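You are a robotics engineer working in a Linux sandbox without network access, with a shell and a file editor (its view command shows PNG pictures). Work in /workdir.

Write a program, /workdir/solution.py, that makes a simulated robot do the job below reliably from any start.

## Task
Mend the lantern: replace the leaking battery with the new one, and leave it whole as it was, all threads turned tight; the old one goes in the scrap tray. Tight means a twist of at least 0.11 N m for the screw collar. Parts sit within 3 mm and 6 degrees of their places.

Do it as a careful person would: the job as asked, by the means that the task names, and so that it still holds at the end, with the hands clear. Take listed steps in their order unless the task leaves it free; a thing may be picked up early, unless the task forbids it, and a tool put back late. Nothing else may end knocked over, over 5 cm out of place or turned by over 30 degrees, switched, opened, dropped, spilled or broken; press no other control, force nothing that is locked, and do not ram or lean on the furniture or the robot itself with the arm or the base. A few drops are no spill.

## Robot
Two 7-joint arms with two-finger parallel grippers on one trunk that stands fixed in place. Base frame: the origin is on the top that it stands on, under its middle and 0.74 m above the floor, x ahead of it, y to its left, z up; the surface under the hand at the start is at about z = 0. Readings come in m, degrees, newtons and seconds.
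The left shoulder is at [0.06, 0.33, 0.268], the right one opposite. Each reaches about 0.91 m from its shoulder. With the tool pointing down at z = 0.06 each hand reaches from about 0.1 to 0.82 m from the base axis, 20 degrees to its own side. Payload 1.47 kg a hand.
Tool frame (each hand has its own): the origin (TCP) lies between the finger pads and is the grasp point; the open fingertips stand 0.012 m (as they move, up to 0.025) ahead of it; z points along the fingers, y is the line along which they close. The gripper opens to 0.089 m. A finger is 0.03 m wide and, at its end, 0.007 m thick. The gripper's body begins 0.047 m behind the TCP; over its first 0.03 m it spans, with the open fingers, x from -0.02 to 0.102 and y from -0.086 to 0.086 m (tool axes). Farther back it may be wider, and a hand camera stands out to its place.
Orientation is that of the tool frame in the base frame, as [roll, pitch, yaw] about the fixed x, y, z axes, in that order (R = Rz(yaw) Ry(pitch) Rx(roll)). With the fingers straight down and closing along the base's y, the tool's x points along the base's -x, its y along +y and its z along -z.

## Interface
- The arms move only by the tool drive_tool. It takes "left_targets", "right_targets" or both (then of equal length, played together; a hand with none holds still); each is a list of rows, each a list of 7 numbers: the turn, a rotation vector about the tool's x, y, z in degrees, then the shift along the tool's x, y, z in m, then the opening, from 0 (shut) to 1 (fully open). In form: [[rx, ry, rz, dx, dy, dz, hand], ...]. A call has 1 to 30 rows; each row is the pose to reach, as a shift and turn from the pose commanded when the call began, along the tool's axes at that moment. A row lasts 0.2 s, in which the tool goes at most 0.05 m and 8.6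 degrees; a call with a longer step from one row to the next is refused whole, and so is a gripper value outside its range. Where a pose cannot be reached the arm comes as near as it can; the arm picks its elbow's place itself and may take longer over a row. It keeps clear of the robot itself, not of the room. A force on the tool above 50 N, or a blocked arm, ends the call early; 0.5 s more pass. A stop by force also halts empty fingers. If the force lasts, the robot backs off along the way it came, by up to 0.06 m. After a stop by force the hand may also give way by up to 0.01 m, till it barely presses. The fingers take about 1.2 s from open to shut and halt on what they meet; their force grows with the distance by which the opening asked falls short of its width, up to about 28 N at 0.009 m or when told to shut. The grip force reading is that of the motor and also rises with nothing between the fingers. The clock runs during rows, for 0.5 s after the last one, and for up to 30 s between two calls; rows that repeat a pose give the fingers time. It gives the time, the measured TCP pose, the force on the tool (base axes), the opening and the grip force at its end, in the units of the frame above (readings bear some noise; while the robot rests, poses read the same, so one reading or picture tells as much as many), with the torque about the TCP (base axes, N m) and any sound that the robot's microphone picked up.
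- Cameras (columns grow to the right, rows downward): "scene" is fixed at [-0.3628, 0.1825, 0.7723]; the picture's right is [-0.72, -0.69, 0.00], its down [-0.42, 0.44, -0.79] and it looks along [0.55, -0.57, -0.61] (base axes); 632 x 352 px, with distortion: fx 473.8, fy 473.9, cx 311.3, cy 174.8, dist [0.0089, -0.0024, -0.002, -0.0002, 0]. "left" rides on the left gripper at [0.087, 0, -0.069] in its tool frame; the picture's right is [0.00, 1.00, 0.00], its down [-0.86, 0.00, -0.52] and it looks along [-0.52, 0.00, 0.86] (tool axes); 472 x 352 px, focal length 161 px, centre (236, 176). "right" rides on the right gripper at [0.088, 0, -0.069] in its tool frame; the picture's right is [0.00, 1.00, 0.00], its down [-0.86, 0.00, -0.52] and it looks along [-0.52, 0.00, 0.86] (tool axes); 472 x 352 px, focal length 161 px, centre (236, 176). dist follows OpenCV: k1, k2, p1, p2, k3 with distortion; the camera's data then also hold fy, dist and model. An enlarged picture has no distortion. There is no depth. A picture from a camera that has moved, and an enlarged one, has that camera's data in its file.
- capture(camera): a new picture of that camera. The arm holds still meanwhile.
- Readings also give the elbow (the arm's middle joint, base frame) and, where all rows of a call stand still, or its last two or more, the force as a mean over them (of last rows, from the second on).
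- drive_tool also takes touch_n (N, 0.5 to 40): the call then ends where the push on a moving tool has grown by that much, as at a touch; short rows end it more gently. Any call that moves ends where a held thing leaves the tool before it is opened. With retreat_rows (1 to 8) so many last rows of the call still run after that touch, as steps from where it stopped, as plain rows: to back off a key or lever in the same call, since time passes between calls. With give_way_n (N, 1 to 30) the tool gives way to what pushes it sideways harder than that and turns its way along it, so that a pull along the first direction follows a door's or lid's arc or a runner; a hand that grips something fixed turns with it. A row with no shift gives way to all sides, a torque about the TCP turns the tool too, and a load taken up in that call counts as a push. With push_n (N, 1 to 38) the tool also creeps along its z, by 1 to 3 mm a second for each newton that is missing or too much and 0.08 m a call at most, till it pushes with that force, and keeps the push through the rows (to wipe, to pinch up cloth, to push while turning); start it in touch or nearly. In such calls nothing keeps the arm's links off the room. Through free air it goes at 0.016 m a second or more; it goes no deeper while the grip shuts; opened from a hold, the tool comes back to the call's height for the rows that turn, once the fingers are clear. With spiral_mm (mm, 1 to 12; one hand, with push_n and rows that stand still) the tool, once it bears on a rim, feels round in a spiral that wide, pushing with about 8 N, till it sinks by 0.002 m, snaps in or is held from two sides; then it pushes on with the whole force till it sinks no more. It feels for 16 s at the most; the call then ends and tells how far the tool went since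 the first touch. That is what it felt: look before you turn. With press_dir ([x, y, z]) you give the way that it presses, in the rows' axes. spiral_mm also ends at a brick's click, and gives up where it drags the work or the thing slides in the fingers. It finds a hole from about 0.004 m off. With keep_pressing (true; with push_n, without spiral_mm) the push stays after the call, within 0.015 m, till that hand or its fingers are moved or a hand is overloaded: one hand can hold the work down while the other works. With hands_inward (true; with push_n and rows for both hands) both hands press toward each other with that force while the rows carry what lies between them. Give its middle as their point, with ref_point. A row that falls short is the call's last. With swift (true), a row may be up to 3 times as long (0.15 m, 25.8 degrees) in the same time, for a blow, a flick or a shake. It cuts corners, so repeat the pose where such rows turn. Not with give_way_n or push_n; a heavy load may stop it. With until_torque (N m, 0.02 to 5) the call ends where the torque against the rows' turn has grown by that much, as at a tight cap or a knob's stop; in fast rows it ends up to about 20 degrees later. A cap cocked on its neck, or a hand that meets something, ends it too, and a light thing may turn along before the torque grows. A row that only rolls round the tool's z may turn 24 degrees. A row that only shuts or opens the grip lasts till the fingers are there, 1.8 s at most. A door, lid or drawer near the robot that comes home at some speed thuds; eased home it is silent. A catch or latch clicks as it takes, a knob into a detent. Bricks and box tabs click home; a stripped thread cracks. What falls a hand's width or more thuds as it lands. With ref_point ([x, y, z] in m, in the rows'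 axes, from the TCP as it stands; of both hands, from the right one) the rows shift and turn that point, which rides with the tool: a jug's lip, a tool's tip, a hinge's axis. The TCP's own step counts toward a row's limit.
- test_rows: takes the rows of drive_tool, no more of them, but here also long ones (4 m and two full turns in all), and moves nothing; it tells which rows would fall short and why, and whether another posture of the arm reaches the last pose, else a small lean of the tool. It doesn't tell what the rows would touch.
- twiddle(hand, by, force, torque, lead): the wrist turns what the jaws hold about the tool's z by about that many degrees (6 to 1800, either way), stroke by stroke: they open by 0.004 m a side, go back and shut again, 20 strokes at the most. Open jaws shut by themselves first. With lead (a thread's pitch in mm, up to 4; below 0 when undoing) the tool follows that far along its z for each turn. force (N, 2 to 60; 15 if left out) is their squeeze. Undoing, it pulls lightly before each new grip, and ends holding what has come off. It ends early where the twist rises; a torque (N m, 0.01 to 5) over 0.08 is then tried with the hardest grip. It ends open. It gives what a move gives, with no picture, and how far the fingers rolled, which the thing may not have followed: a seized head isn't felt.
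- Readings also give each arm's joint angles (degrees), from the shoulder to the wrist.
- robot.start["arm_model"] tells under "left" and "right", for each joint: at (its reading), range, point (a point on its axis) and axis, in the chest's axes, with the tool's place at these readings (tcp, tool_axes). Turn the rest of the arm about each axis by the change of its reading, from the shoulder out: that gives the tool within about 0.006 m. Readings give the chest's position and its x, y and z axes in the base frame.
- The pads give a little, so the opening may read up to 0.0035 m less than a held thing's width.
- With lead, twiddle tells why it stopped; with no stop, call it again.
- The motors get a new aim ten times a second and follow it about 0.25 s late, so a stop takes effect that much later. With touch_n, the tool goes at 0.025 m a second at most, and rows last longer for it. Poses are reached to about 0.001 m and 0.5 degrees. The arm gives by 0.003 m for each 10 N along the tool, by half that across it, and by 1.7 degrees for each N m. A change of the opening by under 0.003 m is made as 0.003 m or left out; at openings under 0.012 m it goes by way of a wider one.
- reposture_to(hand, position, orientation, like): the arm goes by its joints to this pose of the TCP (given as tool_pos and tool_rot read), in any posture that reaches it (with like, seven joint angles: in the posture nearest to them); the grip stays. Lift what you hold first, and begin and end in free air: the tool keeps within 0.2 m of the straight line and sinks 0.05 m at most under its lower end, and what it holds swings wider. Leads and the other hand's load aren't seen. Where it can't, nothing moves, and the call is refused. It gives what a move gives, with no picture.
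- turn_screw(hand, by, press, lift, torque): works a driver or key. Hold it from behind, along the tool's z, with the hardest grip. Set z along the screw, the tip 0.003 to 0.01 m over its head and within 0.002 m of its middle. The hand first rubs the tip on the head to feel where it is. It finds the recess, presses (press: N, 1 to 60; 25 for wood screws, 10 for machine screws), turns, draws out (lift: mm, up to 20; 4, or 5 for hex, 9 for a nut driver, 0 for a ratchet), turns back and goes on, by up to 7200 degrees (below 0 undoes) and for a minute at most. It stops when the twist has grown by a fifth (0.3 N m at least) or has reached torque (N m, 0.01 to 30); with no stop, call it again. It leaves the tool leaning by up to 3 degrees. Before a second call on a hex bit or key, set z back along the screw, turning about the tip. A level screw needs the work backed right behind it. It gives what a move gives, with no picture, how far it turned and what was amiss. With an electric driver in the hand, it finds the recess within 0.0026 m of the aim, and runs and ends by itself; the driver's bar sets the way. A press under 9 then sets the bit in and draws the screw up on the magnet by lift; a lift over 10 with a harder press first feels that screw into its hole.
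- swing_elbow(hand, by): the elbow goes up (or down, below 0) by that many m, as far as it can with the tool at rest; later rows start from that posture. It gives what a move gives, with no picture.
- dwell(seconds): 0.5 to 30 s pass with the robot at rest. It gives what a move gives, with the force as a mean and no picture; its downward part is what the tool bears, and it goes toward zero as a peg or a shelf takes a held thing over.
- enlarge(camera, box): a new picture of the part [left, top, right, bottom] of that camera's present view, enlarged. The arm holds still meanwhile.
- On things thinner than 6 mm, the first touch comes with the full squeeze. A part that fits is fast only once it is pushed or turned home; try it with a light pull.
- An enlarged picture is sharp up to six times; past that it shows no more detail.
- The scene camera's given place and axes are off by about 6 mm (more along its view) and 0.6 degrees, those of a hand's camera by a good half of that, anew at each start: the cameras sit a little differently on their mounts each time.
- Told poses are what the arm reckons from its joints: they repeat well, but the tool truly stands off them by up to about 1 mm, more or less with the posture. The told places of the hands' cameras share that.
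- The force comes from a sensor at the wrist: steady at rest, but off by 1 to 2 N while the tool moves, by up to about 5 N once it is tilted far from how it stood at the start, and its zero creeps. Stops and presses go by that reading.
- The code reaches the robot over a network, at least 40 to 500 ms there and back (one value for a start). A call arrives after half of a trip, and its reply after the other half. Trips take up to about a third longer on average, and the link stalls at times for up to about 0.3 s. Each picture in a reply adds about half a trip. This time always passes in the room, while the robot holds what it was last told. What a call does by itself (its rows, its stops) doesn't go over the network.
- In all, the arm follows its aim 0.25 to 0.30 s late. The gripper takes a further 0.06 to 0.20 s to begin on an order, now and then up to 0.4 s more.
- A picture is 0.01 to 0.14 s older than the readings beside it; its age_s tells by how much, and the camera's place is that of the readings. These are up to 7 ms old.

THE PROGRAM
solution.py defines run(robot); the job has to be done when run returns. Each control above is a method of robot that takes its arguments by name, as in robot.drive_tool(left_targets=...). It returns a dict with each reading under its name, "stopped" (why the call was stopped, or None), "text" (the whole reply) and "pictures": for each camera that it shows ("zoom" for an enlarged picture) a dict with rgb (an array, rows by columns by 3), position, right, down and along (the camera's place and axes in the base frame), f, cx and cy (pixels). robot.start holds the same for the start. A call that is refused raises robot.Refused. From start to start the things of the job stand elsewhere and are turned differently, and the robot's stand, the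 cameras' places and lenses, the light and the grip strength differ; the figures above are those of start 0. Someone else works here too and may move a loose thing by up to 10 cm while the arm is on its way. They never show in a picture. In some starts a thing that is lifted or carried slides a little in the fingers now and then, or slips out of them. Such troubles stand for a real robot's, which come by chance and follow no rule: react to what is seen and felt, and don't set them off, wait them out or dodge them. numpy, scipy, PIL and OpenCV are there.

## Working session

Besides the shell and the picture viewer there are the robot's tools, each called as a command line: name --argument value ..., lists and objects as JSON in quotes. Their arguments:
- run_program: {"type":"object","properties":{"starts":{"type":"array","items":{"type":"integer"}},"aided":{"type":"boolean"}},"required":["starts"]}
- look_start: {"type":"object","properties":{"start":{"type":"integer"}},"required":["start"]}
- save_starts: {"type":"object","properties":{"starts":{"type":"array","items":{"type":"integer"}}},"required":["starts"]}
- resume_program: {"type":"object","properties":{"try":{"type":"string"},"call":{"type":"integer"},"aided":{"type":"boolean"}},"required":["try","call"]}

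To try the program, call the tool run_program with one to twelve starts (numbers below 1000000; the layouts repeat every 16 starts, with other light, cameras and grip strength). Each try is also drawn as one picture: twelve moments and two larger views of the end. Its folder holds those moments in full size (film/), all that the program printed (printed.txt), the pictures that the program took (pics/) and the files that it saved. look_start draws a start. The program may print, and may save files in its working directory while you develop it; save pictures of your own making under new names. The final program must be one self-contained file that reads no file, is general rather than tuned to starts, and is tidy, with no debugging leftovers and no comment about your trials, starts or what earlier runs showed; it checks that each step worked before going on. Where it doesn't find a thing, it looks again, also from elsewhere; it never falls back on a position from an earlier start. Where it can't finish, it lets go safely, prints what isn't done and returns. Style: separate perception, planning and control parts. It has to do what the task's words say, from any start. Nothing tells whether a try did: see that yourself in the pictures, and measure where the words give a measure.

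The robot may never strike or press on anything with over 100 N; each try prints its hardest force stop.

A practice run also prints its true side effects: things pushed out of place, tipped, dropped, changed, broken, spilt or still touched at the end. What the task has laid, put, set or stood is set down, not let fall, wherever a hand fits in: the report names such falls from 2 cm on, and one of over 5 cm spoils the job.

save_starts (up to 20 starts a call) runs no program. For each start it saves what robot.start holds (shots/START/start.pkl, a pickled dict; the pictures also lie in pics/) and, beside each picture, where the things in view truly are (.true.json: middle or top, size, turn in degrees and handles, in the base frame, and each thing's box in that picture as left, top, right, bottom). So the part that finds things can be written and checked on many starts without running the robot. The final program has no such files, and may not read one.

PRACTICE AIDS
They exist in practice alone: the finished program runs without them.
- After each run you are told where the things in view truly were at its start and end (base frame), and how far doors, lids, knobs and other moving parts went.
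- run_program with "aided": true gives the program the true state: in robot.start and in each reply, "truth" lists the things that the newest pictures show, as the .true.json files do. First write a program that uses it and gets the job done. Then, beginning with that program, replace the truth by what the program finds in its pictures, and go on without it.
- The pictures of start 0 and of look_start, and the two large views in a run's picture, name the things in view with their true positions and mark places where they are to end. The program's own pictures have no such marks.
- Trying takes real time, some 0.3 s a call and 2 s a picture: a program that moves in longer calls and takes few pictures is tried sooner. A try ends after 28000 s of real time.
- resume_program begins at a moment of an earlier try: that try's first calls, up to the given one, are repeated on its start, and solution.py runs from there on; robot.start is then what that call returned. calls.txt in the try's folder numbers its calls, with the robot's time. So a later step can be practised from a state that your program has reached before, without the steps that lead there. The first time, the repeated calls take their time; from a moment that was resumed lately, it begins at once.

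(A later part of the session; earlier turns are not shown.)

```bash
cd /workdir; cat src/00_head.py src/10_edges.py src/12_survey.py src/14_camera.py
```

```text
"""Mend the lantern: swap its leaking battery for the new one.

The collar is undone from the side, so that hood, globe and collar come off as
one piece (the "top"). The lamp unit follows, with its seal ring and reflector
on it. The old battery goes into the scrap tray and the new one into the base;
then the lantern is built up again and the collar is turned tight.

The file has four parts: perception, planning, control and the job itself.
Lengths are in m and angles in degrees; places are in the base frame.
"""
from contextlib import suppress
from dataclasses import dataclass, field, replace
from itertools import product

import cv2
import numpy as np
from scipy import ndimage
from scipy.optimize import least_squares
from scipy.spatial import cKDTree
from scipy.spatial.transform import Rotation

UP = np.array([0.0, 0.0, 1.0])
FULL_OPENING = 0.0888
FINGER_WIDTH = 0.03


class Setback(Exception):
    """A step went wrong; another attempt may succeed."""


class Trouble(Exception):
    """A step cannot be done."""


def unit(vectors):
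    return vectors / np.maximum(np.linalg.norm(vectors, axis=-1, keepdims=True), 1e-12)


def level(heading):
    """The level unit vector(s) of a heading."""
    angle = np.radians(heading)
    return np.stack([np.cos(angle), np.sin(angle), np.zeros_like(angle)], axis=-1)


def heading_of(vector):
    return np.degrees(np.arctan2(vector[..., 1], vector[..., 0]))


def wrapped(angle):
    return (angle + 180.0) % 360.0 - 180.0


def fingertip_lead(opening):
    """How far the fingertips stand ahead of the TCP: they swing on links."""
    swing = 0.645 - (FULL_OPENING - opening) / 0.11
    return 0.055 * np.sqrt(1.0 - swing ** 2) - 0.030




# ---------------------------------------------------------------------------
# Perception
# ---------------------------------------------------------------------------

ENOUGH_EDGES, PLENTY_OF_EDGES = 0.45, 0.8


@dataclass(eq=False)
class Body:
    """A shape somewhere: the middle of its foot, and its axes (z runs along it)."""

    shape: Shape
    pos: np.ndarray
    rot: np.ndarray = field(default_factory=lambda: np.eye(3))

    def moved(self, twist, pivot):
        """The body after a shift twist[:3] and a turn twist[3:] about the pivot."""
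        turn = Rotation.from_rotvec(twist[3:]).as_matrix()
        return Body(self.shape, pivot + turn @ (self.pos - pivot) + twist[:3], turn @ self.rot)

    def hull(self, margin):
        """Points all round the body."""
        rings = [(radius + margin) * level(np.arange(0.0, 360.0, 30.0)) + height * UP
                 for radius, height in self.shape.outline]
        return np.vstack(rings) @ self.rot.T + self.pos

    def at(self, height):
        """A point of its axis."""
        return self.pos + height * self.rot[:, 2]

    def contains(self, points):
        local = (points - self.pos) @ self.rot
        return np.hypot(local[..., 0], local[..., 1]) < self.shape.radius_at(local[..., 2]) - 0.0003

    def hides(self, points, eye):
        way = points[:, None] + np.arange(0.001, 0.16, 0.0015)[:, None] * unit(eye - points)[:, None]
        return self.contains(way).any(axis=1)

    def edges(self, eye):
        """Points and tangents of the rings and of the silhouette, as seen from the eye."""
        eye = (eye - self.pos) @ self.rot
        facing, points, tangents = heading_of(eye), [], []
        for radius, height in self.shape.rings:
            around = facing + np.linspace(0, 360, int(12 + radius / 0.0006), endpoint=False)
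            points.append(radius * level(around) + height * UP)
            tangents.append(level(around + 90))
        for (radius, height), (out, rise) in zip(self.shape.outline, np.diff(self.shape.outline, axis=0)):
            cosine = (radius + out * (eye[2] - height) / max(rise, 1e-9)) / np.hypot(*eye[:2])
            if rise > 0.004 and abs(cosine) < 1:
                for side in level(facing + np.degrees(np.arccos(cosine)) * np.array([-1, 1])):
                    shares = np.linspace(0, 1, int(3 + rise / 0.003))[1:-1, None]
                    points.append((radius + shares * out) * side + (height + shares * rise) * UP)
                    tangents.append(np.tile(unit(out * side + rise * UP), (len(shares), 1)))
        return np.vstack(points) @ self.rot.T + self.pos, np.vstack(tangents) @ self.rot.T


@dataclass(eq=False)
class View:
    """A picture with its camera; `clear` marks where the gripper is not in the way."""

    rgb: np.ndarray
    eye: np.ndarray
    axes: np.ndarray
    focal: float
    centre: np.ndarray
    clear: np.ndarray = None

    def adjusted(self, error):
        """The view with its camera shifted and turned along its own axes."""
        return replace(self, eye=self.eye + self.axes @ error[:3],
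                       axes=self.axes @ Rotation.from_rotvec(error[3:]).as_matrix())

    def project(self, points):
        local = (points - self.eye) @ self.axes
        return self.centre + self.focal * local[..., :2] / np.maximum(local[..., 2:], 1e-3)

    def rays(self, pixels):
        local = np.concatenate([(pixels - self.centre) / self.focal, np.ones_like(pixels[..., :1])], -1)
        return local @ self.axes.T

    def shows(self, pixels):
        return sample(self.clear, pixels) > 0.99


def sample(image, pixels):
    """The image's values at pixel places of any shape; zero outside it."""
    flat = np.clip(pixels, -9, 9999).reshape(-1, 2).astype(np.float32)
    rows = np.resize(flat, (len(flat) // 1000 + 1, 1000, 2))
    values = cv2.remap(np.asarray(image, np.float32), rows, None, cv2.INTER_LINEAR)
    return values.reshape(-1, *image.shape[2:])[:len(flat)].reshape(pixels.shape[:-1] + image.shape[2:])


def contrast(view, pixels, normals, blur):
    """How clearly an edge with these normals runs through the pixels, from 0 to 1."""
    image = cv2.GaussianBlur(view.rgb.astype(np.float32), (0, 0), blur)
    down, right = np.gradient(image, axis=(0, 1))
    gain = blur / (image.mean() + 10.0)
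    right, down = gain * sample(right, pixels), gain * sample(down, pixels)
    across = np.sum((right * normals[..., :1] + down * normals[..., 1:]) ** 2, axis=-1)
    along = np.sum((right * normals[..., 1:] - down * normals[..., :1]) ** 2, axis=-1)
    strength = np.sqrt(np.maximum(across - 2 * along, 0.0))
    return strength / (strength + 0.08)


def visible_edges(view, bodies, others):
    """The bodies' edge points that the view shows, and their normals in the picture."""
    points, tangents = map(np.vstack, zip(*[body.edges(view.eye) for body in bodies]))
    pixels = view.project(points)
    seen = view.shows(pixels) & ~np.any([body.hides(points, view.eye) for body in bodies + others], axis=0)
    normals = unit(view.project(points + 1e-4 * tangents) - pixels)[:, ::-1] * [1, -1]
    return points[seen], normals[seen]


def nearest_edges(view, points, normals, reach):
    """For each point the clearest edge within reach (m): its pixel, its contrast, and px per m."""
    pixels, scale = view.project(points), view.focal / ((points - view.eye) @ view.axes[:, 2])
    steps = np.linspace(-1, 1, 41)
    line = pixels[:, None] + (np.maximum(reach * scale, 2.0)[:, None] * steps)[..., None] * normals[:, None]
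    profile = ndimage.gaussian_filter1d(contrast(view, line, normals[:, None], 1.0), 2.0, mode="nearest")
    peaks = (profile > np.roll(profile, 1, 1)) & (profile > np.roll(profile, -1, 1)) & (np.abs(steps) < 1)
    best = np.argmax(profile * peaks * (1 - 0.5 * steps ** 2), axis=1)
    each = np.arange(len(points))
    return line[each, best], (profile * peaks)[each, best], scale


def search(view, bodies, others, ways, reach):
    """The shift along two ways that lays the bodies' edges best onto the picture's, and its score."""
    points, normals = visible_edges(view, bodies, others)
    steps = np.arange(-reach, reach + 1e-6, 0.001)
    shifts = np.stack(np.meshgrid(steps, steps), -1).reshape(-1, 2) @ ways
    blur = np.clip(0.0006 * view.focal / np.linalg.norm(bodies[0].pos - view.eye), 1.0, 3.0)
    pixels = view.project(points + shifts[:, None])
    scores = np.sum(contrast(view, pixels, normals, blur) * view.shows(pixels), axis=1)
    return shifts[np.argmax(scores)], scores.max()


def fit(views, bodies, freedoms, others=(), error=None):
    """Move the bodies as one, by the twists in `freedoms`, onto the edges in the views.

    Gives the bodies, the share of their edges that was found, and the error of the
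    camera's place and axes; that is fitted too if a first guess at it is given.
    """
    camera, free = error is not None, len(freedoms)
    error, doubt = error if camera else np.zeros(6), np.repeat([0.004, 0.006], 3)
    for reach in (0.004,) * camera + (0.0025, 0.0015, 0.001, 0.001):
        matches, pivot = [], bodies[0].pos
        for view in views:
            points, normals = visible_edges(view.adjusted(error), bodies, list(others))
            matches.append((view, points, normals, *nearest_edges(view.adjusted(error), points, normals, reach)))
        weights = np.concatenate([match[4] for match in matches])
        if len(weights) < 30:
            return bodies, 0.0, error

        def misses(values):
            twist, shift = values[:free] @ freedoms, values[free:] if camera else error
            turn, parts = Rotation.from_rotvec(twist[3:]).as_matrix(), []
            for view, points, normals, found, _, scale in matches:
                pixels = view.adjusted(shift).project((points - pivot) @ turn.T + pivot + twist[:3])
                parts.append(np.sum((pixels - found) * normals, axis=1) / scale)
            return np.concatenate(parts)

        def costs(values):
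            robust = np.arcsinh(misses(values) / (0.15 * reach))
            return np.concatenate([weights * robust, values[free:] / doubt[:len(values) - free]])

        values = least_squares(costs, np.concatenate([np.zeros(free), error[:6 * camera]]),
                               x_scale=1e-3, max_nfev=12).x
        bodies = [body.moved(values[:free] @ freedoms, pivot) for body in bodies]
        error = values[free:] if camera else error
    return bodies, np.mean((weights > 0.2) & (np.abs(misses(values)) < 0.0006)), error


def gripper_boxes(opening):
    """Boxes (x, y and z spans in the tool frame) that cover the gripper's body, fingers and links."""
    inner, tip = opening / 2 - 0.001, fingertip_lead(opening) + 0.002
    boxes = [((-0.03, 0.04), (-0.06, 0.06), (-0.075, -0.06))]
    for side in (-1, 1):
        boxes.append(((-0.017, 0.017), (side * inner, side * (inner + 0.012)), (tip, -0.03)))
        boxes.append(((-0.017, 0.019), (side * inner, side * (inner + 0.035)), (tip - 0.04, -0.05)))
        boxes.append(((-0.017, 0.022), (side * 0.005, side * 0.086), (-0.04, -0.06)))
    return boxes


def gripper_mask(view, tool_pos, tool_rot, opening):
    """Where the view is not covered by the gripper."""
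    clear = np.ones(view.rgb.shape[:2], np.uint8)
    for box in gripper_boxes(opening):
        corners = np.stack(np.meshgrid(*box), -1).reshape(-1, 3) @ tool_rot.T + tool_pos
        cv2.fillConvexPoly(clear, cv2.convexHull(view.project(corners).astype(np.int32)), 0)
    return cv2.erode(clear, np.ones((3, 3)), borderValue=0)


def pixel_grid(view):
    rows, columns = view.rgb.shape[:2]
    return np.stack(np.meshgrid(np.arange(columns), np.arange(rows)), -1).astype(float)


def stereo_points(one, other):
    """Points of patterned surfaces, from two views a small sideways step apart."""
    if (other.eye - one.eye) @ one.axes[:, 0] < 0:
        one, other = other, one
    right = unit(other.eye - one.eye)
    down = unit(np.cross(one.axes[:, 2], right))
    rays = replace(one, axes=np.stack([right, down, np.cross(right, down)], 1)).rays(pixel_grid(one))
    places = [view.project(view.eye + rays) for view in (one, other)]
    greys = [sample(view.rgb.mean(axis=2) * view.clear, at) for view, at in zip((one, other), places)]
    matcher = cv2.StereoSGBM_create(0, 64, 5, P1=200, P2=1600, uniquenessRatio=20, disp12MaxDiff=1,
                                    speckleWindowSize=100, speckleRange=1)
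    padded = [np.pad(grey, ((0, 0), (64, 0))).astype(np.uint8) for grey in greys]
    disparity = matcher.compute(*padded)[:, 64:] / 16.0
    back = pixel_grid(one) - disparity[..., None] * [1, 0]
    left, matched = greys[0], sample(greys[1], back)
    slopes = [cv2.Sobel(grey, cv2.CV_32F, 1, 0) / 8 for grey in (left, matched)]
    power = [cv2.blur(product, (7, 7)) for product in (slopes[0] ** 2, slopes[1] ** 2, slopes[0] * slopes[1])]
    good = (disparity > 2) & (power[0] > 16) & (power[2] > 0.85 * np.sqrt(np.abs(power[0] * power[1])))
    good &= np.abs(slopes[0]) > 4
    good &= ndimage.binary_erosion(one.shows(places[0]) & (sample(other.shows(places[1]), back) > 0.99), iterations=5)
    depth = one.focal * np.linalg.norm(other.eye - one.eye) / disparity[good]
    return one.eye + rays[good] * depth[:, None]


def tall_points(pairs):
    """Points that stand up from the table, where enough of them agree."""
    points = np.vstack([stereo_points(*pair) for pair in pairs])
    points = points[(points[:, 2] > 0.05) & (points[:, 2] < 0.45) & (np.abs(points[:, :2]).max(axis=1) < 1.2)]
    cells = np.unique(np.round(points / 0.008), axis=0) * 0.008
    return cells[cKDTree(cells).query_ball_point(cells, 0.03, return_length=True) >= 12]


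HUES = {"red": (2, 11, 0.22), "brown": (33, 13, 0.24), "green": (140, 30, 0.09), "blue": (222, 17, 0.12)}
GRID_STEP = 0.004


def table_grid(middle, reach):
    steps = np.arange(-reach, reach + 1e-6, GRID_STEP)
    return np.stack(np.meshgrid(middle[0] + steps, middle[1] + steps, 0.0, indexing="ij"), -1)[:, :, 0]


def table_tint(views, places):
    """The colour cast of the camera and the light, taking the table at these places as grey."""
    colours = np.vstack([sample(view.rgb, view.project(places))[view.shows(view.project(places))] for view in views])
    return np.median((colours + 1) / (colours.mean(axis=1, keepdims=True) + 1), axis=0)


def colour_mask(view, tint, colour):
    """The pixels of one of the HUES, or those that are "plain": grey, and without any edge."""
    image = cv2.GaussianBlur((view.rgb / tint).astype(np.float32), (0, 0), 0.7)
    hue, saturation, value = np.moveaxis(cv2.cvtColor(image, cv2.COLOR_RGB2HSV), -1, 0)
    if colour == "plain":
        slope = np.hypot(*np.gradient(np.log(value + 10)))
        return (saturation < 0.12) & (slope < 0.045) & (value > 0.3 * np.median(value))
    middle, spread, least = HUES[colour]
    return (np.abs(wrapped(hue - middle)) < spread) & (saturation > least)


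def from_above(views, tint, colour, places):
    """For each place, how many views show the colour there, and how many show the place."""
    hits, seen = np.zeros((2, *places.shape[:-1]))
    for view in views:
        pixels = view.project(places)
        hits += view.shows(pixels) * sample(colour_mask(view, tint, colour), pixels)
        seen += view.shows(pixels)
    return hits, seen


def likely_places(views, tint, part, grid):
    """Where the views agree best with a thing's signs: a few places, the best first."""
    votes = np.ones(grid.shape[:2])
    steps = np.arange(-25, 26) * GRID_STEP
    for colour, present, inner, outer, height in part.signs:
        radii = np.hypot(steps, steps[:, None]) * 1000
        ring = ((radii >= inner) & (radii <= outer)).astype(float)
        hits, seen = (cv2.filter2D(count, -1, ring / ring.sum())
                      for count in from_above(views, tint, colour, grid + height / 1000 * UP))
        share = np.clip(hits / np.maximum(seen, 0.25 * len(views)), 0, 1)
        votes *= share if present else (1 - share) ** 2
    places = []
    while votes.max() > part.least_vote and len(places) < 3:
        near = np.linalg.norm(grid - grid.reshape(-1, 3)[np.argmax(votes)], axis=-1) < 0.04
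        places.append(grid[near & (votes > 0.9 * votes.max())].mean(axis=0))
        votes[near] = 0
    return places


def bare_table(views, tint, grid, around):
    """For each place of the grid, how far the bare table that joins `around` reaches from it."""
    hits, seen = from_above(views, tint, "plain", grid)
    bare = (hits >= 1.5) & (hits > 0.6 * seen)
    pieces, _ = ndimage.label(ndimage.binary_opening(bare, iterations=2))
    nearby = pieces[(np.linalg.norm(grid - around, axis=-1) < 0.12) & (pieces > 0)]
    return ndimage.distance_transform_edt(np.pad(np.isin(pieces, nearby), 1))[1:-1, 1:-1] * GRID_STEP


def told_view(picture):
    axes = np.stack([picture[name] for name in ("right", "down", "along")], axis=1)
    return View(picture["rgb"], np.array(picture["position"]), axes, picture["f"],
                np.array([picture["cx"], picture["cy"]]) - 0.5, np.ones(picture["rgb"].shape[:2]))


def likely_side(start):
    """The side of the robot on which the scene camera sees more of the lantern's green."""
    view = told_view(start["pictures"]["scene"])
    grid = table_grid([0.15, 0.0], 0.66)
    grid = grid[np.abs(grid[..., 0] - 0.15) < 0.3]
    hits, _ = from_above([view], table_tint([view], grid), "green", grid + 0.06 * UP)
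    return "left" if hits @ np.sign(grid[:, 1]) > 0 else "right"


class Camera:
    """The camera on a hand. Its place is reckoned from the hand's, by way of its mount."""

    def __init__(self, robot, hand):
        self.robot, self.hand = robot, hand
        told = told_view(robot.start["pictures"][hand.side])
        self.mount = replace(told, eye=(told.eye - hand.pos) @ hand.rot, axes=hand.rot.T @ told.axes)

    def placed(self, view):
        hand = self.hand
        view = replace(view, eye=hand.pos + hand.rot @ self.mount.eye, axes=hand.rot @ self.mount.axes)
        return replace(view, clear=gripper_mask(view, hand.pos, hand.rot, hand.opening))

    def would_show(self, bodies, others):
        """Whether enough of the bodies is in sight from here, past the others and the gripper."""
        return len(visible_edges(self.placed(self.mount), bodies, others)[0]) > 70

    def wide(self):
        self.hand.rest()
        reply = self.robot.capture(camera=self.hand.side)
        return self.placed(told_view(reply["pictures"][self.hand.side]))

    def close(self, bodies, margin=0.012):
        """An enlarged view of the bodies."""
        self.hand.rest()
        pixels = self.placed(self.mount).project(np.vstack([body.hull(margin) for body in bodies]))
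        box = np.clip([pixels.min(axis=0), pixels.max(axis=0)], 0, self.mount.rgb.shape[1::-1]).astype(int)
        if np.min(box[1] - box[0]) < 24:
            return self.wide()
        reply = self.robot.enlarge(camera=self.hand.side, box=box.ravel().tolist())
        return self.placed(told_view(reply["pictures"]["zoom"]))


def without(view, bodies):
    """The view with these bodies masked out."""
    clear = view.clear.copy()
    for body in bodies:
        cv2.fillConvexPoly(clear, cv2.convexHull(view.project(body.hull(0.003)).astype(np.int32)), 0)
    return replace(view, clear=clear)


def shifted(bodies, shift):
    return [replace(body, pos=body.pos + shift) for body in bodies]


def fit_standing(view, bodies, others):
    """The place of bodies that stand together, and the share of their edges that the view shows there."""
    shift, _ = search(view, bodies, others, np.eye(3)[:2], 0.012)
    bodies, found, _ = fit([view], shifted(bodies, shift), np.eye(6)[:2], others)
    return bodies[0].pos, found


def fit_mount(views, bodies):
    """Like `fit`, for bodies that stand together and are seen from several sides by a camera that sits amiss."""
    shifts = []
    for view in views:
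        rises = np.outer(np.linspace(-0.012, 0.012, 5), UP)
        results = [search(view, shifted(bodies, rise), [], np.eye(3)[:2], 0.022) for rise in rises]
        best = np.argmax([score for _, score in results])
        shifts.append(rises[best] + results[best][0])
    causes = np.vstack([np.hstack([np.eye(3)[:, :2], -view.axes]) for view in views])
    x, y, *offset = np.linalg.lstsq(causes, np.concatenate(shifts), rcond=None)[0]
    return fit(views, shifted(bodies, [x, y, 0.0]), np.eye(6)[:2], error=np.array([*offset, 0.0, 0.0, 0.0]))


def colouring(view, tint, body, colour, low, high):
    """The share of a colour on the near side of a body, between two of its heights (in mm)."""
    facing = heading_of((view.eye - body.pos) @ body.rot)
    skin = [body.shape.radius_at(height) * level(facing + np.linspace(-50, 50, 9)) + height * UP
            for height in np.linspace(low, high, 9) / 1000]
    return sample(colour_mask(view, tint, colour), view.project(np.vstack(skin) @ body.rot.T + body.pos)).mean()


def bears_sign(view, tint, part, place):
    """Whether the view shows the first of a part's signs, for the part standing at a place."""
    colour, _, inner, outer, height = part.signs[0]
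    ring = place + ((inner + outer) / 2 * level(np.arange(0.0, 360.0, 10.0)) + height * UP) / 1000
    return from_above([view], tint, colour, ring)[0].mean() > 0.2


def lying_body(fallen, shape, place, heading):
    """A part on its side, with its mark over a place and its top toward the heading."""
    rot = Rotation.from_euler("yz", [90.0 + fallen.droop, heading], degrees=True).as_matrix()
    return Body(shape, place + fallen.height * UP - fallen.mark * rot[:, 2] * [1, 1, 0], rot)


def fit_lying(view, tint, fallen, place, others):
    """A part that lies near a place; None if it is not there. Its colours tell which end is its top."""
    def painted(body):
        return all(colouring(view, tint, body, *band) > 0.15 for band in fallen.bands)

    def best_fit(bodies):
        fits = [fit([view], [body], np.eye(6)[[0, 1, 5]], others) for body in bodies]
        return max(((found * painted(body), body) for (body,), found, _ in fits), key=lambda item: item[0])

    if from_above([view], tint, fallen.signs[0][0], table_grid(place, 0.02) + 0.03 * UP)[0].mean() < 0.05:
        return None
    guesses = []
    for heading, shape in product(np.arange(0.0, 360.0, 8.0), fallen.shapes[::6]):
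        shift, score = search(view, [lying_body(fallen, shape, place, heading)], others, np.eye(3)[:2], 0.018)
        body = lying_body(fallen, shape, place + shift, heading)
        guesses.append((score * (1 + painted(body)), body))
    _, rough = best_fit([body for _, body in sorted(guesses, key=lambda guess: -guess[0])[:6]])
    found, body = best_fit([replace(rough, shape=shape) for shape in fallen.shapes])
    return body if found > fallen.least_edges else None


def fit_held(view, body, tool_pos, tool_rot):
    """A body in the fingers, which may have slid or swung there; None if it is not there."""
    x, y, z = tool_rot.T
    swing = np.concatenate([np.zeros(3), y])
    freedoms = np.vstack([np.hstack([[x, y, z], np.zeros((3, 3))]), swing])
    (best,), most, _ = fit([view], [body], freedoms)
    for angle in np.radians([0, -6, 6, -13, 13, -22, 22]):
        if most > PLENTY_OF_EDGES:
            break
        guess = body.moved(angle * swing, tool_pos + 0.015 * z)
        guess.pos = guess.pos + search(view, [guess], [], np.array([x, z]), 0.012)[0]
        (guess,), found, _ = fit([view], [guess], freedoms)
        if found > most + 0.08:
            best, most = guess, found
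    return best if most > ENOUGH_EDGES else None
```

```bash
cd /workdir; cat src/20_kin.py src/21_scene.py src/30_control.py
```

```text
# ---------------------------------------------------------------------------
# Planning
# ---------------------------------------------------------------------------

def tool_axes(heading, tilt):
    """The tool pointing down with its camera toward `heading`, then tilted.

    A positive tilt raises the camera and points the fingers along the heading.
    The fingers always close along a level line, as upright round parts need.
    """
    ahead = level(heading)
    angle = np.radians(tilt)[..., None]
    cos, sin = np.cos(angle), np.sin(angle)
    x, z = cos * ahead + sin * UP, sin * ahead - cos * UP
    return np.stack([x, np.cross(z, x), z], axis=-1)


class Arm:
    """The kinematics of one arm; every method works on many postures at once."""

    LIMIT_MARGIN = 4.0

    def __init__(self, start, side):
        model = start["arm_model"][side]
        chest, axes = np.array(start["chest position"]), np.array(start["chest axes"])
        self.at = np.array(model["at"])
        self.low, self.high = np.array(model["range"]).T
        self.points = np.array(model["point"]) @ axes + chest
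        self.axes = unit(np.array(model["axis"]) @ axes)
        self.tcp = np.array(model["tcp"]) @ axes + chest
        self.tool = (np.array(model["tool_axes"]) @ axes).T
        self.foot = self.points[0] * [1, 1, 0]
        self.outward = np.sign(self.foot[1])

    def forward(self, joints):
        """TCP places, tool axes, and a point and the axis of each joint."""
        turn = np.tile(np.eye(3), (len(joints), 1, 1))
        shift = np.zeros((len(joints), 3))
        points, axes = [], []
        for point, axis, angle in zip(self.points, self.axes, (joints - self.at).T):
            points.append(turn @ point + shift)
            axes.append(turn @ axis)
            turn = turn @ Rotation.from_rotvec(np.outer(angle, axis), degrees=True).as_matrix()
            shift = points[-1] - turn @ point
        return turn @ self.tcp + shift, turn @ self.tool, np.stack(points, 1), np.stack(axes, 1)

    def solve(self, joints, pos, rot, rounds, free=1.0):
        """The least change of the free joints that reaches the poses, and whether it does."""
        for _ in range(rounds):
            tcp, tool, points, axes = self.forward(joints)
            twist = Rotation.from_matrix(rot @ tool.transpose(0, 2, 1)).as_rotvec()
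            error = np.hstack([pos - tcp, 0.3 * twist])
            moves = np.concatenate([np.cross(axes, tcp[:, None] - points), 0.3 * axes], axis=2)
            moves = moves * np.reshape(free, (-1, 1))
            gram = moves.transpose(0, 2, 1) @ moves + 1e-5 * np.eye(6)
            step = np.degrees(moves @ np.linalg.solve(gram, error[..., None]))[..., 0]
            joints = joints + step / np.maximum(1.0, np.abs(step).max(1, keepdims=True) / 15.0)
        return joints, np.linalg.norm(error, axis=1) < 0.001

    def posture(self, pos, rot, swing=0.0):
        """Postures with the elbow up, swung aside by `swing`, and whether they are valid."""
        wrist = pos - 0.25 * rot[:, :, 2]
        joints = np.tile([0.0, -10.0, 0.0, 140.0, 0.0, 60.0, 0.0], (len(pos), 1))
        joints[:, 0] = heading_of(wrist - self.foot) * self.axes[0, 2]
        joints[:, 2] = swing
        _, tool, _, axes = self.forward(joints)
        sine = np.sum(np.cross(tool[:, :, 1], rot[:, :, 1]) * axes[:, 6], axis=1)
        joints[:, 6] = np.degrees(np.arctan2(sine, np.sum(tool[:, :, 1] * rot[:, :, 1], axis=1)))
        joints, reached = self.solve(joints, pos, rot, 30, free=np.arange(7) != 2)
        joints[:, 6] = wrapped(joints[:, 6])
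        return joints, reached & (self.slack(joints) > 0)

    def slack(self, joints):
        """How far the nearest joint is from its end, beyond the margin."""
        return np.minimum(joints - self.low, self.high - joints).min(axis=-1) - self.LIMIT_MARGIN

    def links(self, joints):
        """Balls (centres, radii) that cover the arm from the elbow to the gripper's body."""
        tcp, tool, points, axes = self.forward(joints)
        elbow, wrist = points[:, 3], points[:, 4]
        forearm = axes[:, 4] * np.sign(np.sum(axes[:, 4] * (elbow - wrist), axis=1))[:, None]
        centres = [elbow] + [wrist + back * forearm for back in (0.3, 0.2, 0.1, 0.0)]
        centres += [tcp - back * tool[:, :, 2] for back in (0.25, 0.2, 0.15)]
        return np.stack(centres, 1), np.array([0.075, 0.07, 0.07, 0.07, 0.065, 0.055, 0.05, 0.048])


def line(pos_a, rot_a, pos_b, rot_b, step=0.04, turn=8.0):
    """Poses along a straight line, with a gentle start and end."""
    spin = Rotation.from_matrix(rot_b @ rot_a.T).as_rotvec(degrees=True)
    shares = eased(max(np.linalg.norm(pos_b - pos_a) / step, np.linalg.norm(spin) / turn))
    return [(pos_a + share * (pos_b - pos_a),
             Rotation.from_rotvec(share * spin, degrees=True).as_matrix() @ rot_a) for share in shares]


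def eased(steps):
    """Shares of a way of so many full steps, with half steps at both ends."""
    if steps <= 0.5:
        return np.array([1.0])
    sizes = np.concatenate([[0.5], np.ones(int(np.ceil(steps - 1.0))), [0.5]])
    return np.cumsum(sizes) / sizes.sum()



class Scene:
    """What is known of the things: the places of the loose ones, and the state of the lantern."""

    def __init__(self):
        self.places = {}
        self.stack = [OLD, LAMP, TOP]  # the parts in the lantern, from the bottom up
        self.spins = {}                # how far each part is turned from how it sat in the lantern
        self.lying = {}                # the bodies of parts that lie on their side
        self.missing = []              # things that have to be looked for
        self.undone = 0.0              # how far the collar is turned from tight
        self.collar = "tight"          # or "turning", or "free"
        self.misfit = False            # the top has to come off and go on again
        self.inspected = False

    def place(self, part):
        return self.places[BASE] + part.seat * UP if part in self.stack else self.places[part]

    def whole(self, part):
        """The thing that stands on the table and has the part in it."""
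        return BASE if part in self.stack else part

    def group(self, part, place=None):
        """The bodies that stand together with the part, here or at another place."""
        part = self.whole(part)
        place = self.places[part] if place is None else place
        if part is not BASE:
            return [Body(part.shape, place)]
        shapes = {TOP: top_shape(-20 + 1000 * THREAD_PITCH * np.clip(self.undone, 0, THREAD_TURN) / 360)}
        return [Body(BASE.shape, place)] + [Body(shapes.get(each, each.shape), place + each.seat * UP)
                                            for each in self.stack]

    def bodies(self, but=None):
        """All bodies, but those that stand together with this part."""
        return [body for part in self.places if part is not self.whole(but) for body in self.group(part)]

    def bodies_without(self, part):
        """All bodies once the part has been taken up."""
        return [body for body in self.bodies() if np.any(body.pos != self.place(part))]

    def remove(self, part):
        self.places.pop(part, None)
        self.stack = [each for each in self.stack if each is not part]

    def miss(self, part):
        if self.whole(part) not in self.missing:
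            self.missing.append(self.whole(part))

    def scrapped(self):
        return OLD in self.places and np.linalg.norm(self.places[OLD] - self.places[TRAY]) < 0.048

    def goal(self, part):
        """Where a part goes next: into the BASE, into the TRAY, or (None) aside on the table."""
        stack = [each for each in self.stack if each is not part] + [part]
        return TRAY if part is OLD else BASE if stack == MENDED[:len(stack)] else None

    def next_part(self):
        """The part that has to be moved next; None once the lantern is built up."""
        for part in self.lying:
            if part in MENDED:
                return part
        if self.stack != MENDED[:len(self.stack)] or self.misfit:
            return self.stack[-1]
        if not self.scrapped():
            return OLD
        return next((part for part in MENDED if part not in self.stack), None)

    def not_done(self):
        wants = [("the leaking battery is not in the scrap tray", TRAY in self.places and self.scrapped())]
        wants += [(f"the {part.name} is not in the lantern", part in self.stack) for part in MENDED]
        wants += [("the collar is not tight", self.collar == "tight")]
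        return [text for text, met in wants if not met]

# ---------------------------------------------------------------------------
# Control
# ---------------------------------------------------------------------------

class Hand:
    """One arm and its gripper: the last readings, and the pose that it was last told (its aim)."""

    def __init__(self, robot, side):
        self.robot, self.side = robot, side
        self.read(robot.start)
        self.aim_pos, self.aim_rot, self.aim_opening = self.pos, self.rot, FULL_OPENING

    def read(self, reply):
        def reading(name):
            return np.array(reply[f"{self.side}_{name}"], float)

        self.reply = reply
        self.pos = reading("tool_pos")
        self.rot = Rotation.from_euler("xyz", reading("tool_rot"), degrees=True).as_matrix()
        self.force, self.torque = reading("contact_force"), reading("ft_torque")
        self.opening, self.joints = float(reading("opening")), reading("joint angles")

    @property
    def heading(self):
        return heading_of(self.rot[:, 1]) + 90.0

    def rows(self, poses):
        """The targets for poses (place, axes and, where it changes, the opening)."""
        rows, opening = [], self.aim_opening
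        for pos, rot, *change in poses:
            opening = change[0] if change else opening
            turn = Rotation.from_matrix(self.aim_rot.T @ rot).as_rotvec(degrees=True)
            row = [*turn, *self.aim_rot.T @ (pos - self.aim_pos), min(1.0, opening / FULL_OPENING)]
            rows.append([float(value) for value in row])
        return {f"{self.side}_targets": rows}

    def drive(self, poses, **options):
        """Go through the poses; False if the arm was stopped or fell short."""
        for first in range(0, len(poses), 30):
            batch = poses[first:first + 30]
            targets = self.rows(batch)
            try:
                self.read(self.robot.drive_tool(**targets, **options))
            except self.robot.Refused:
                return False
            self.aim_opening = targets[f"{self.side}_targets"][-1][6] * FULL_OPENING
            if self.reply["stopped"] or "out of reach" in self.reply["text"]:
                self.aim_pos, self.aim_rot = self.pos, self.rot
                return False
            self.aim_pos, self.aim_rot = batch[-1][:2]
        return True

    def can_follow(self, poses):
        try:
            return "fall short" not in self.robot.test_rows(**self.rows(poses))["text"]
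        except self.robot.Refused:
            return False

    def move(self, pos, rot=None, step=0.04, **options):
        rot = self.aim_rot if rot is None else rot
        return self.drive(line(self.aim_pos, self.aim_rot, pos, rot, step), **options)

    def trim(self, pos, rot):
        """Bring the measured pose, not just the aim, onto a nearby pose in free air."""
        for _ in range(3):
            miss = Rotation.from_matrix(rot @ self.rot.T).magnitude()
            if np.linalg.norm(pos - self.pos) < 0.0005 and np.degrees(miss) < 0.5:
                break
            self.aim_pos, self.aim_rot = self.pos, self.rot
            self.move(pos, rot, step=0.01)
        self.aim_pos, self.aim_rot = pos + (self.pos - pos) / 2, rot

    def grip(self, opening):
        self.drive([(self.aim_pos, self.aim_rot, opening)])

    def reposture(self, pos, rot, joints):
        """Go by the joints to a pose; False if that is refused or ends elsewhere."""
        angles = Rotation.from_matrix(rot).as_euler("xyz", degrees=True)
        try:
            self.read(self.robot.reposture_to(hand=self.side, position=pos.tolist(),
                                              orientation=angles.tolist(), like=joints.tolist()))
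        except self.robot.Refused:
            return False
        arrived = np.linalg.norm(self.pos - pos) < 0.005
        self.aim_pos, self.aim_rot = (pos, rot) if arrived else (self.pos, self.rot)
        return arrived

    def rest(self):
        self.read(self.robot.dwell(seconds=0.5))

    def load(self):
        """The downward force on the tool at rest."""
        self.rest()
        return -self.force[2]

    def twist(self, place):
        """The last reading of the twist on the tool, about the upright line through a place."""
        return (self.torque + np.cross(self.pos - place, self.force))[2]

    def holds(self, width):
        return self.aim_opening == 0.0 and abs(self.opening - width) < 0.004
```

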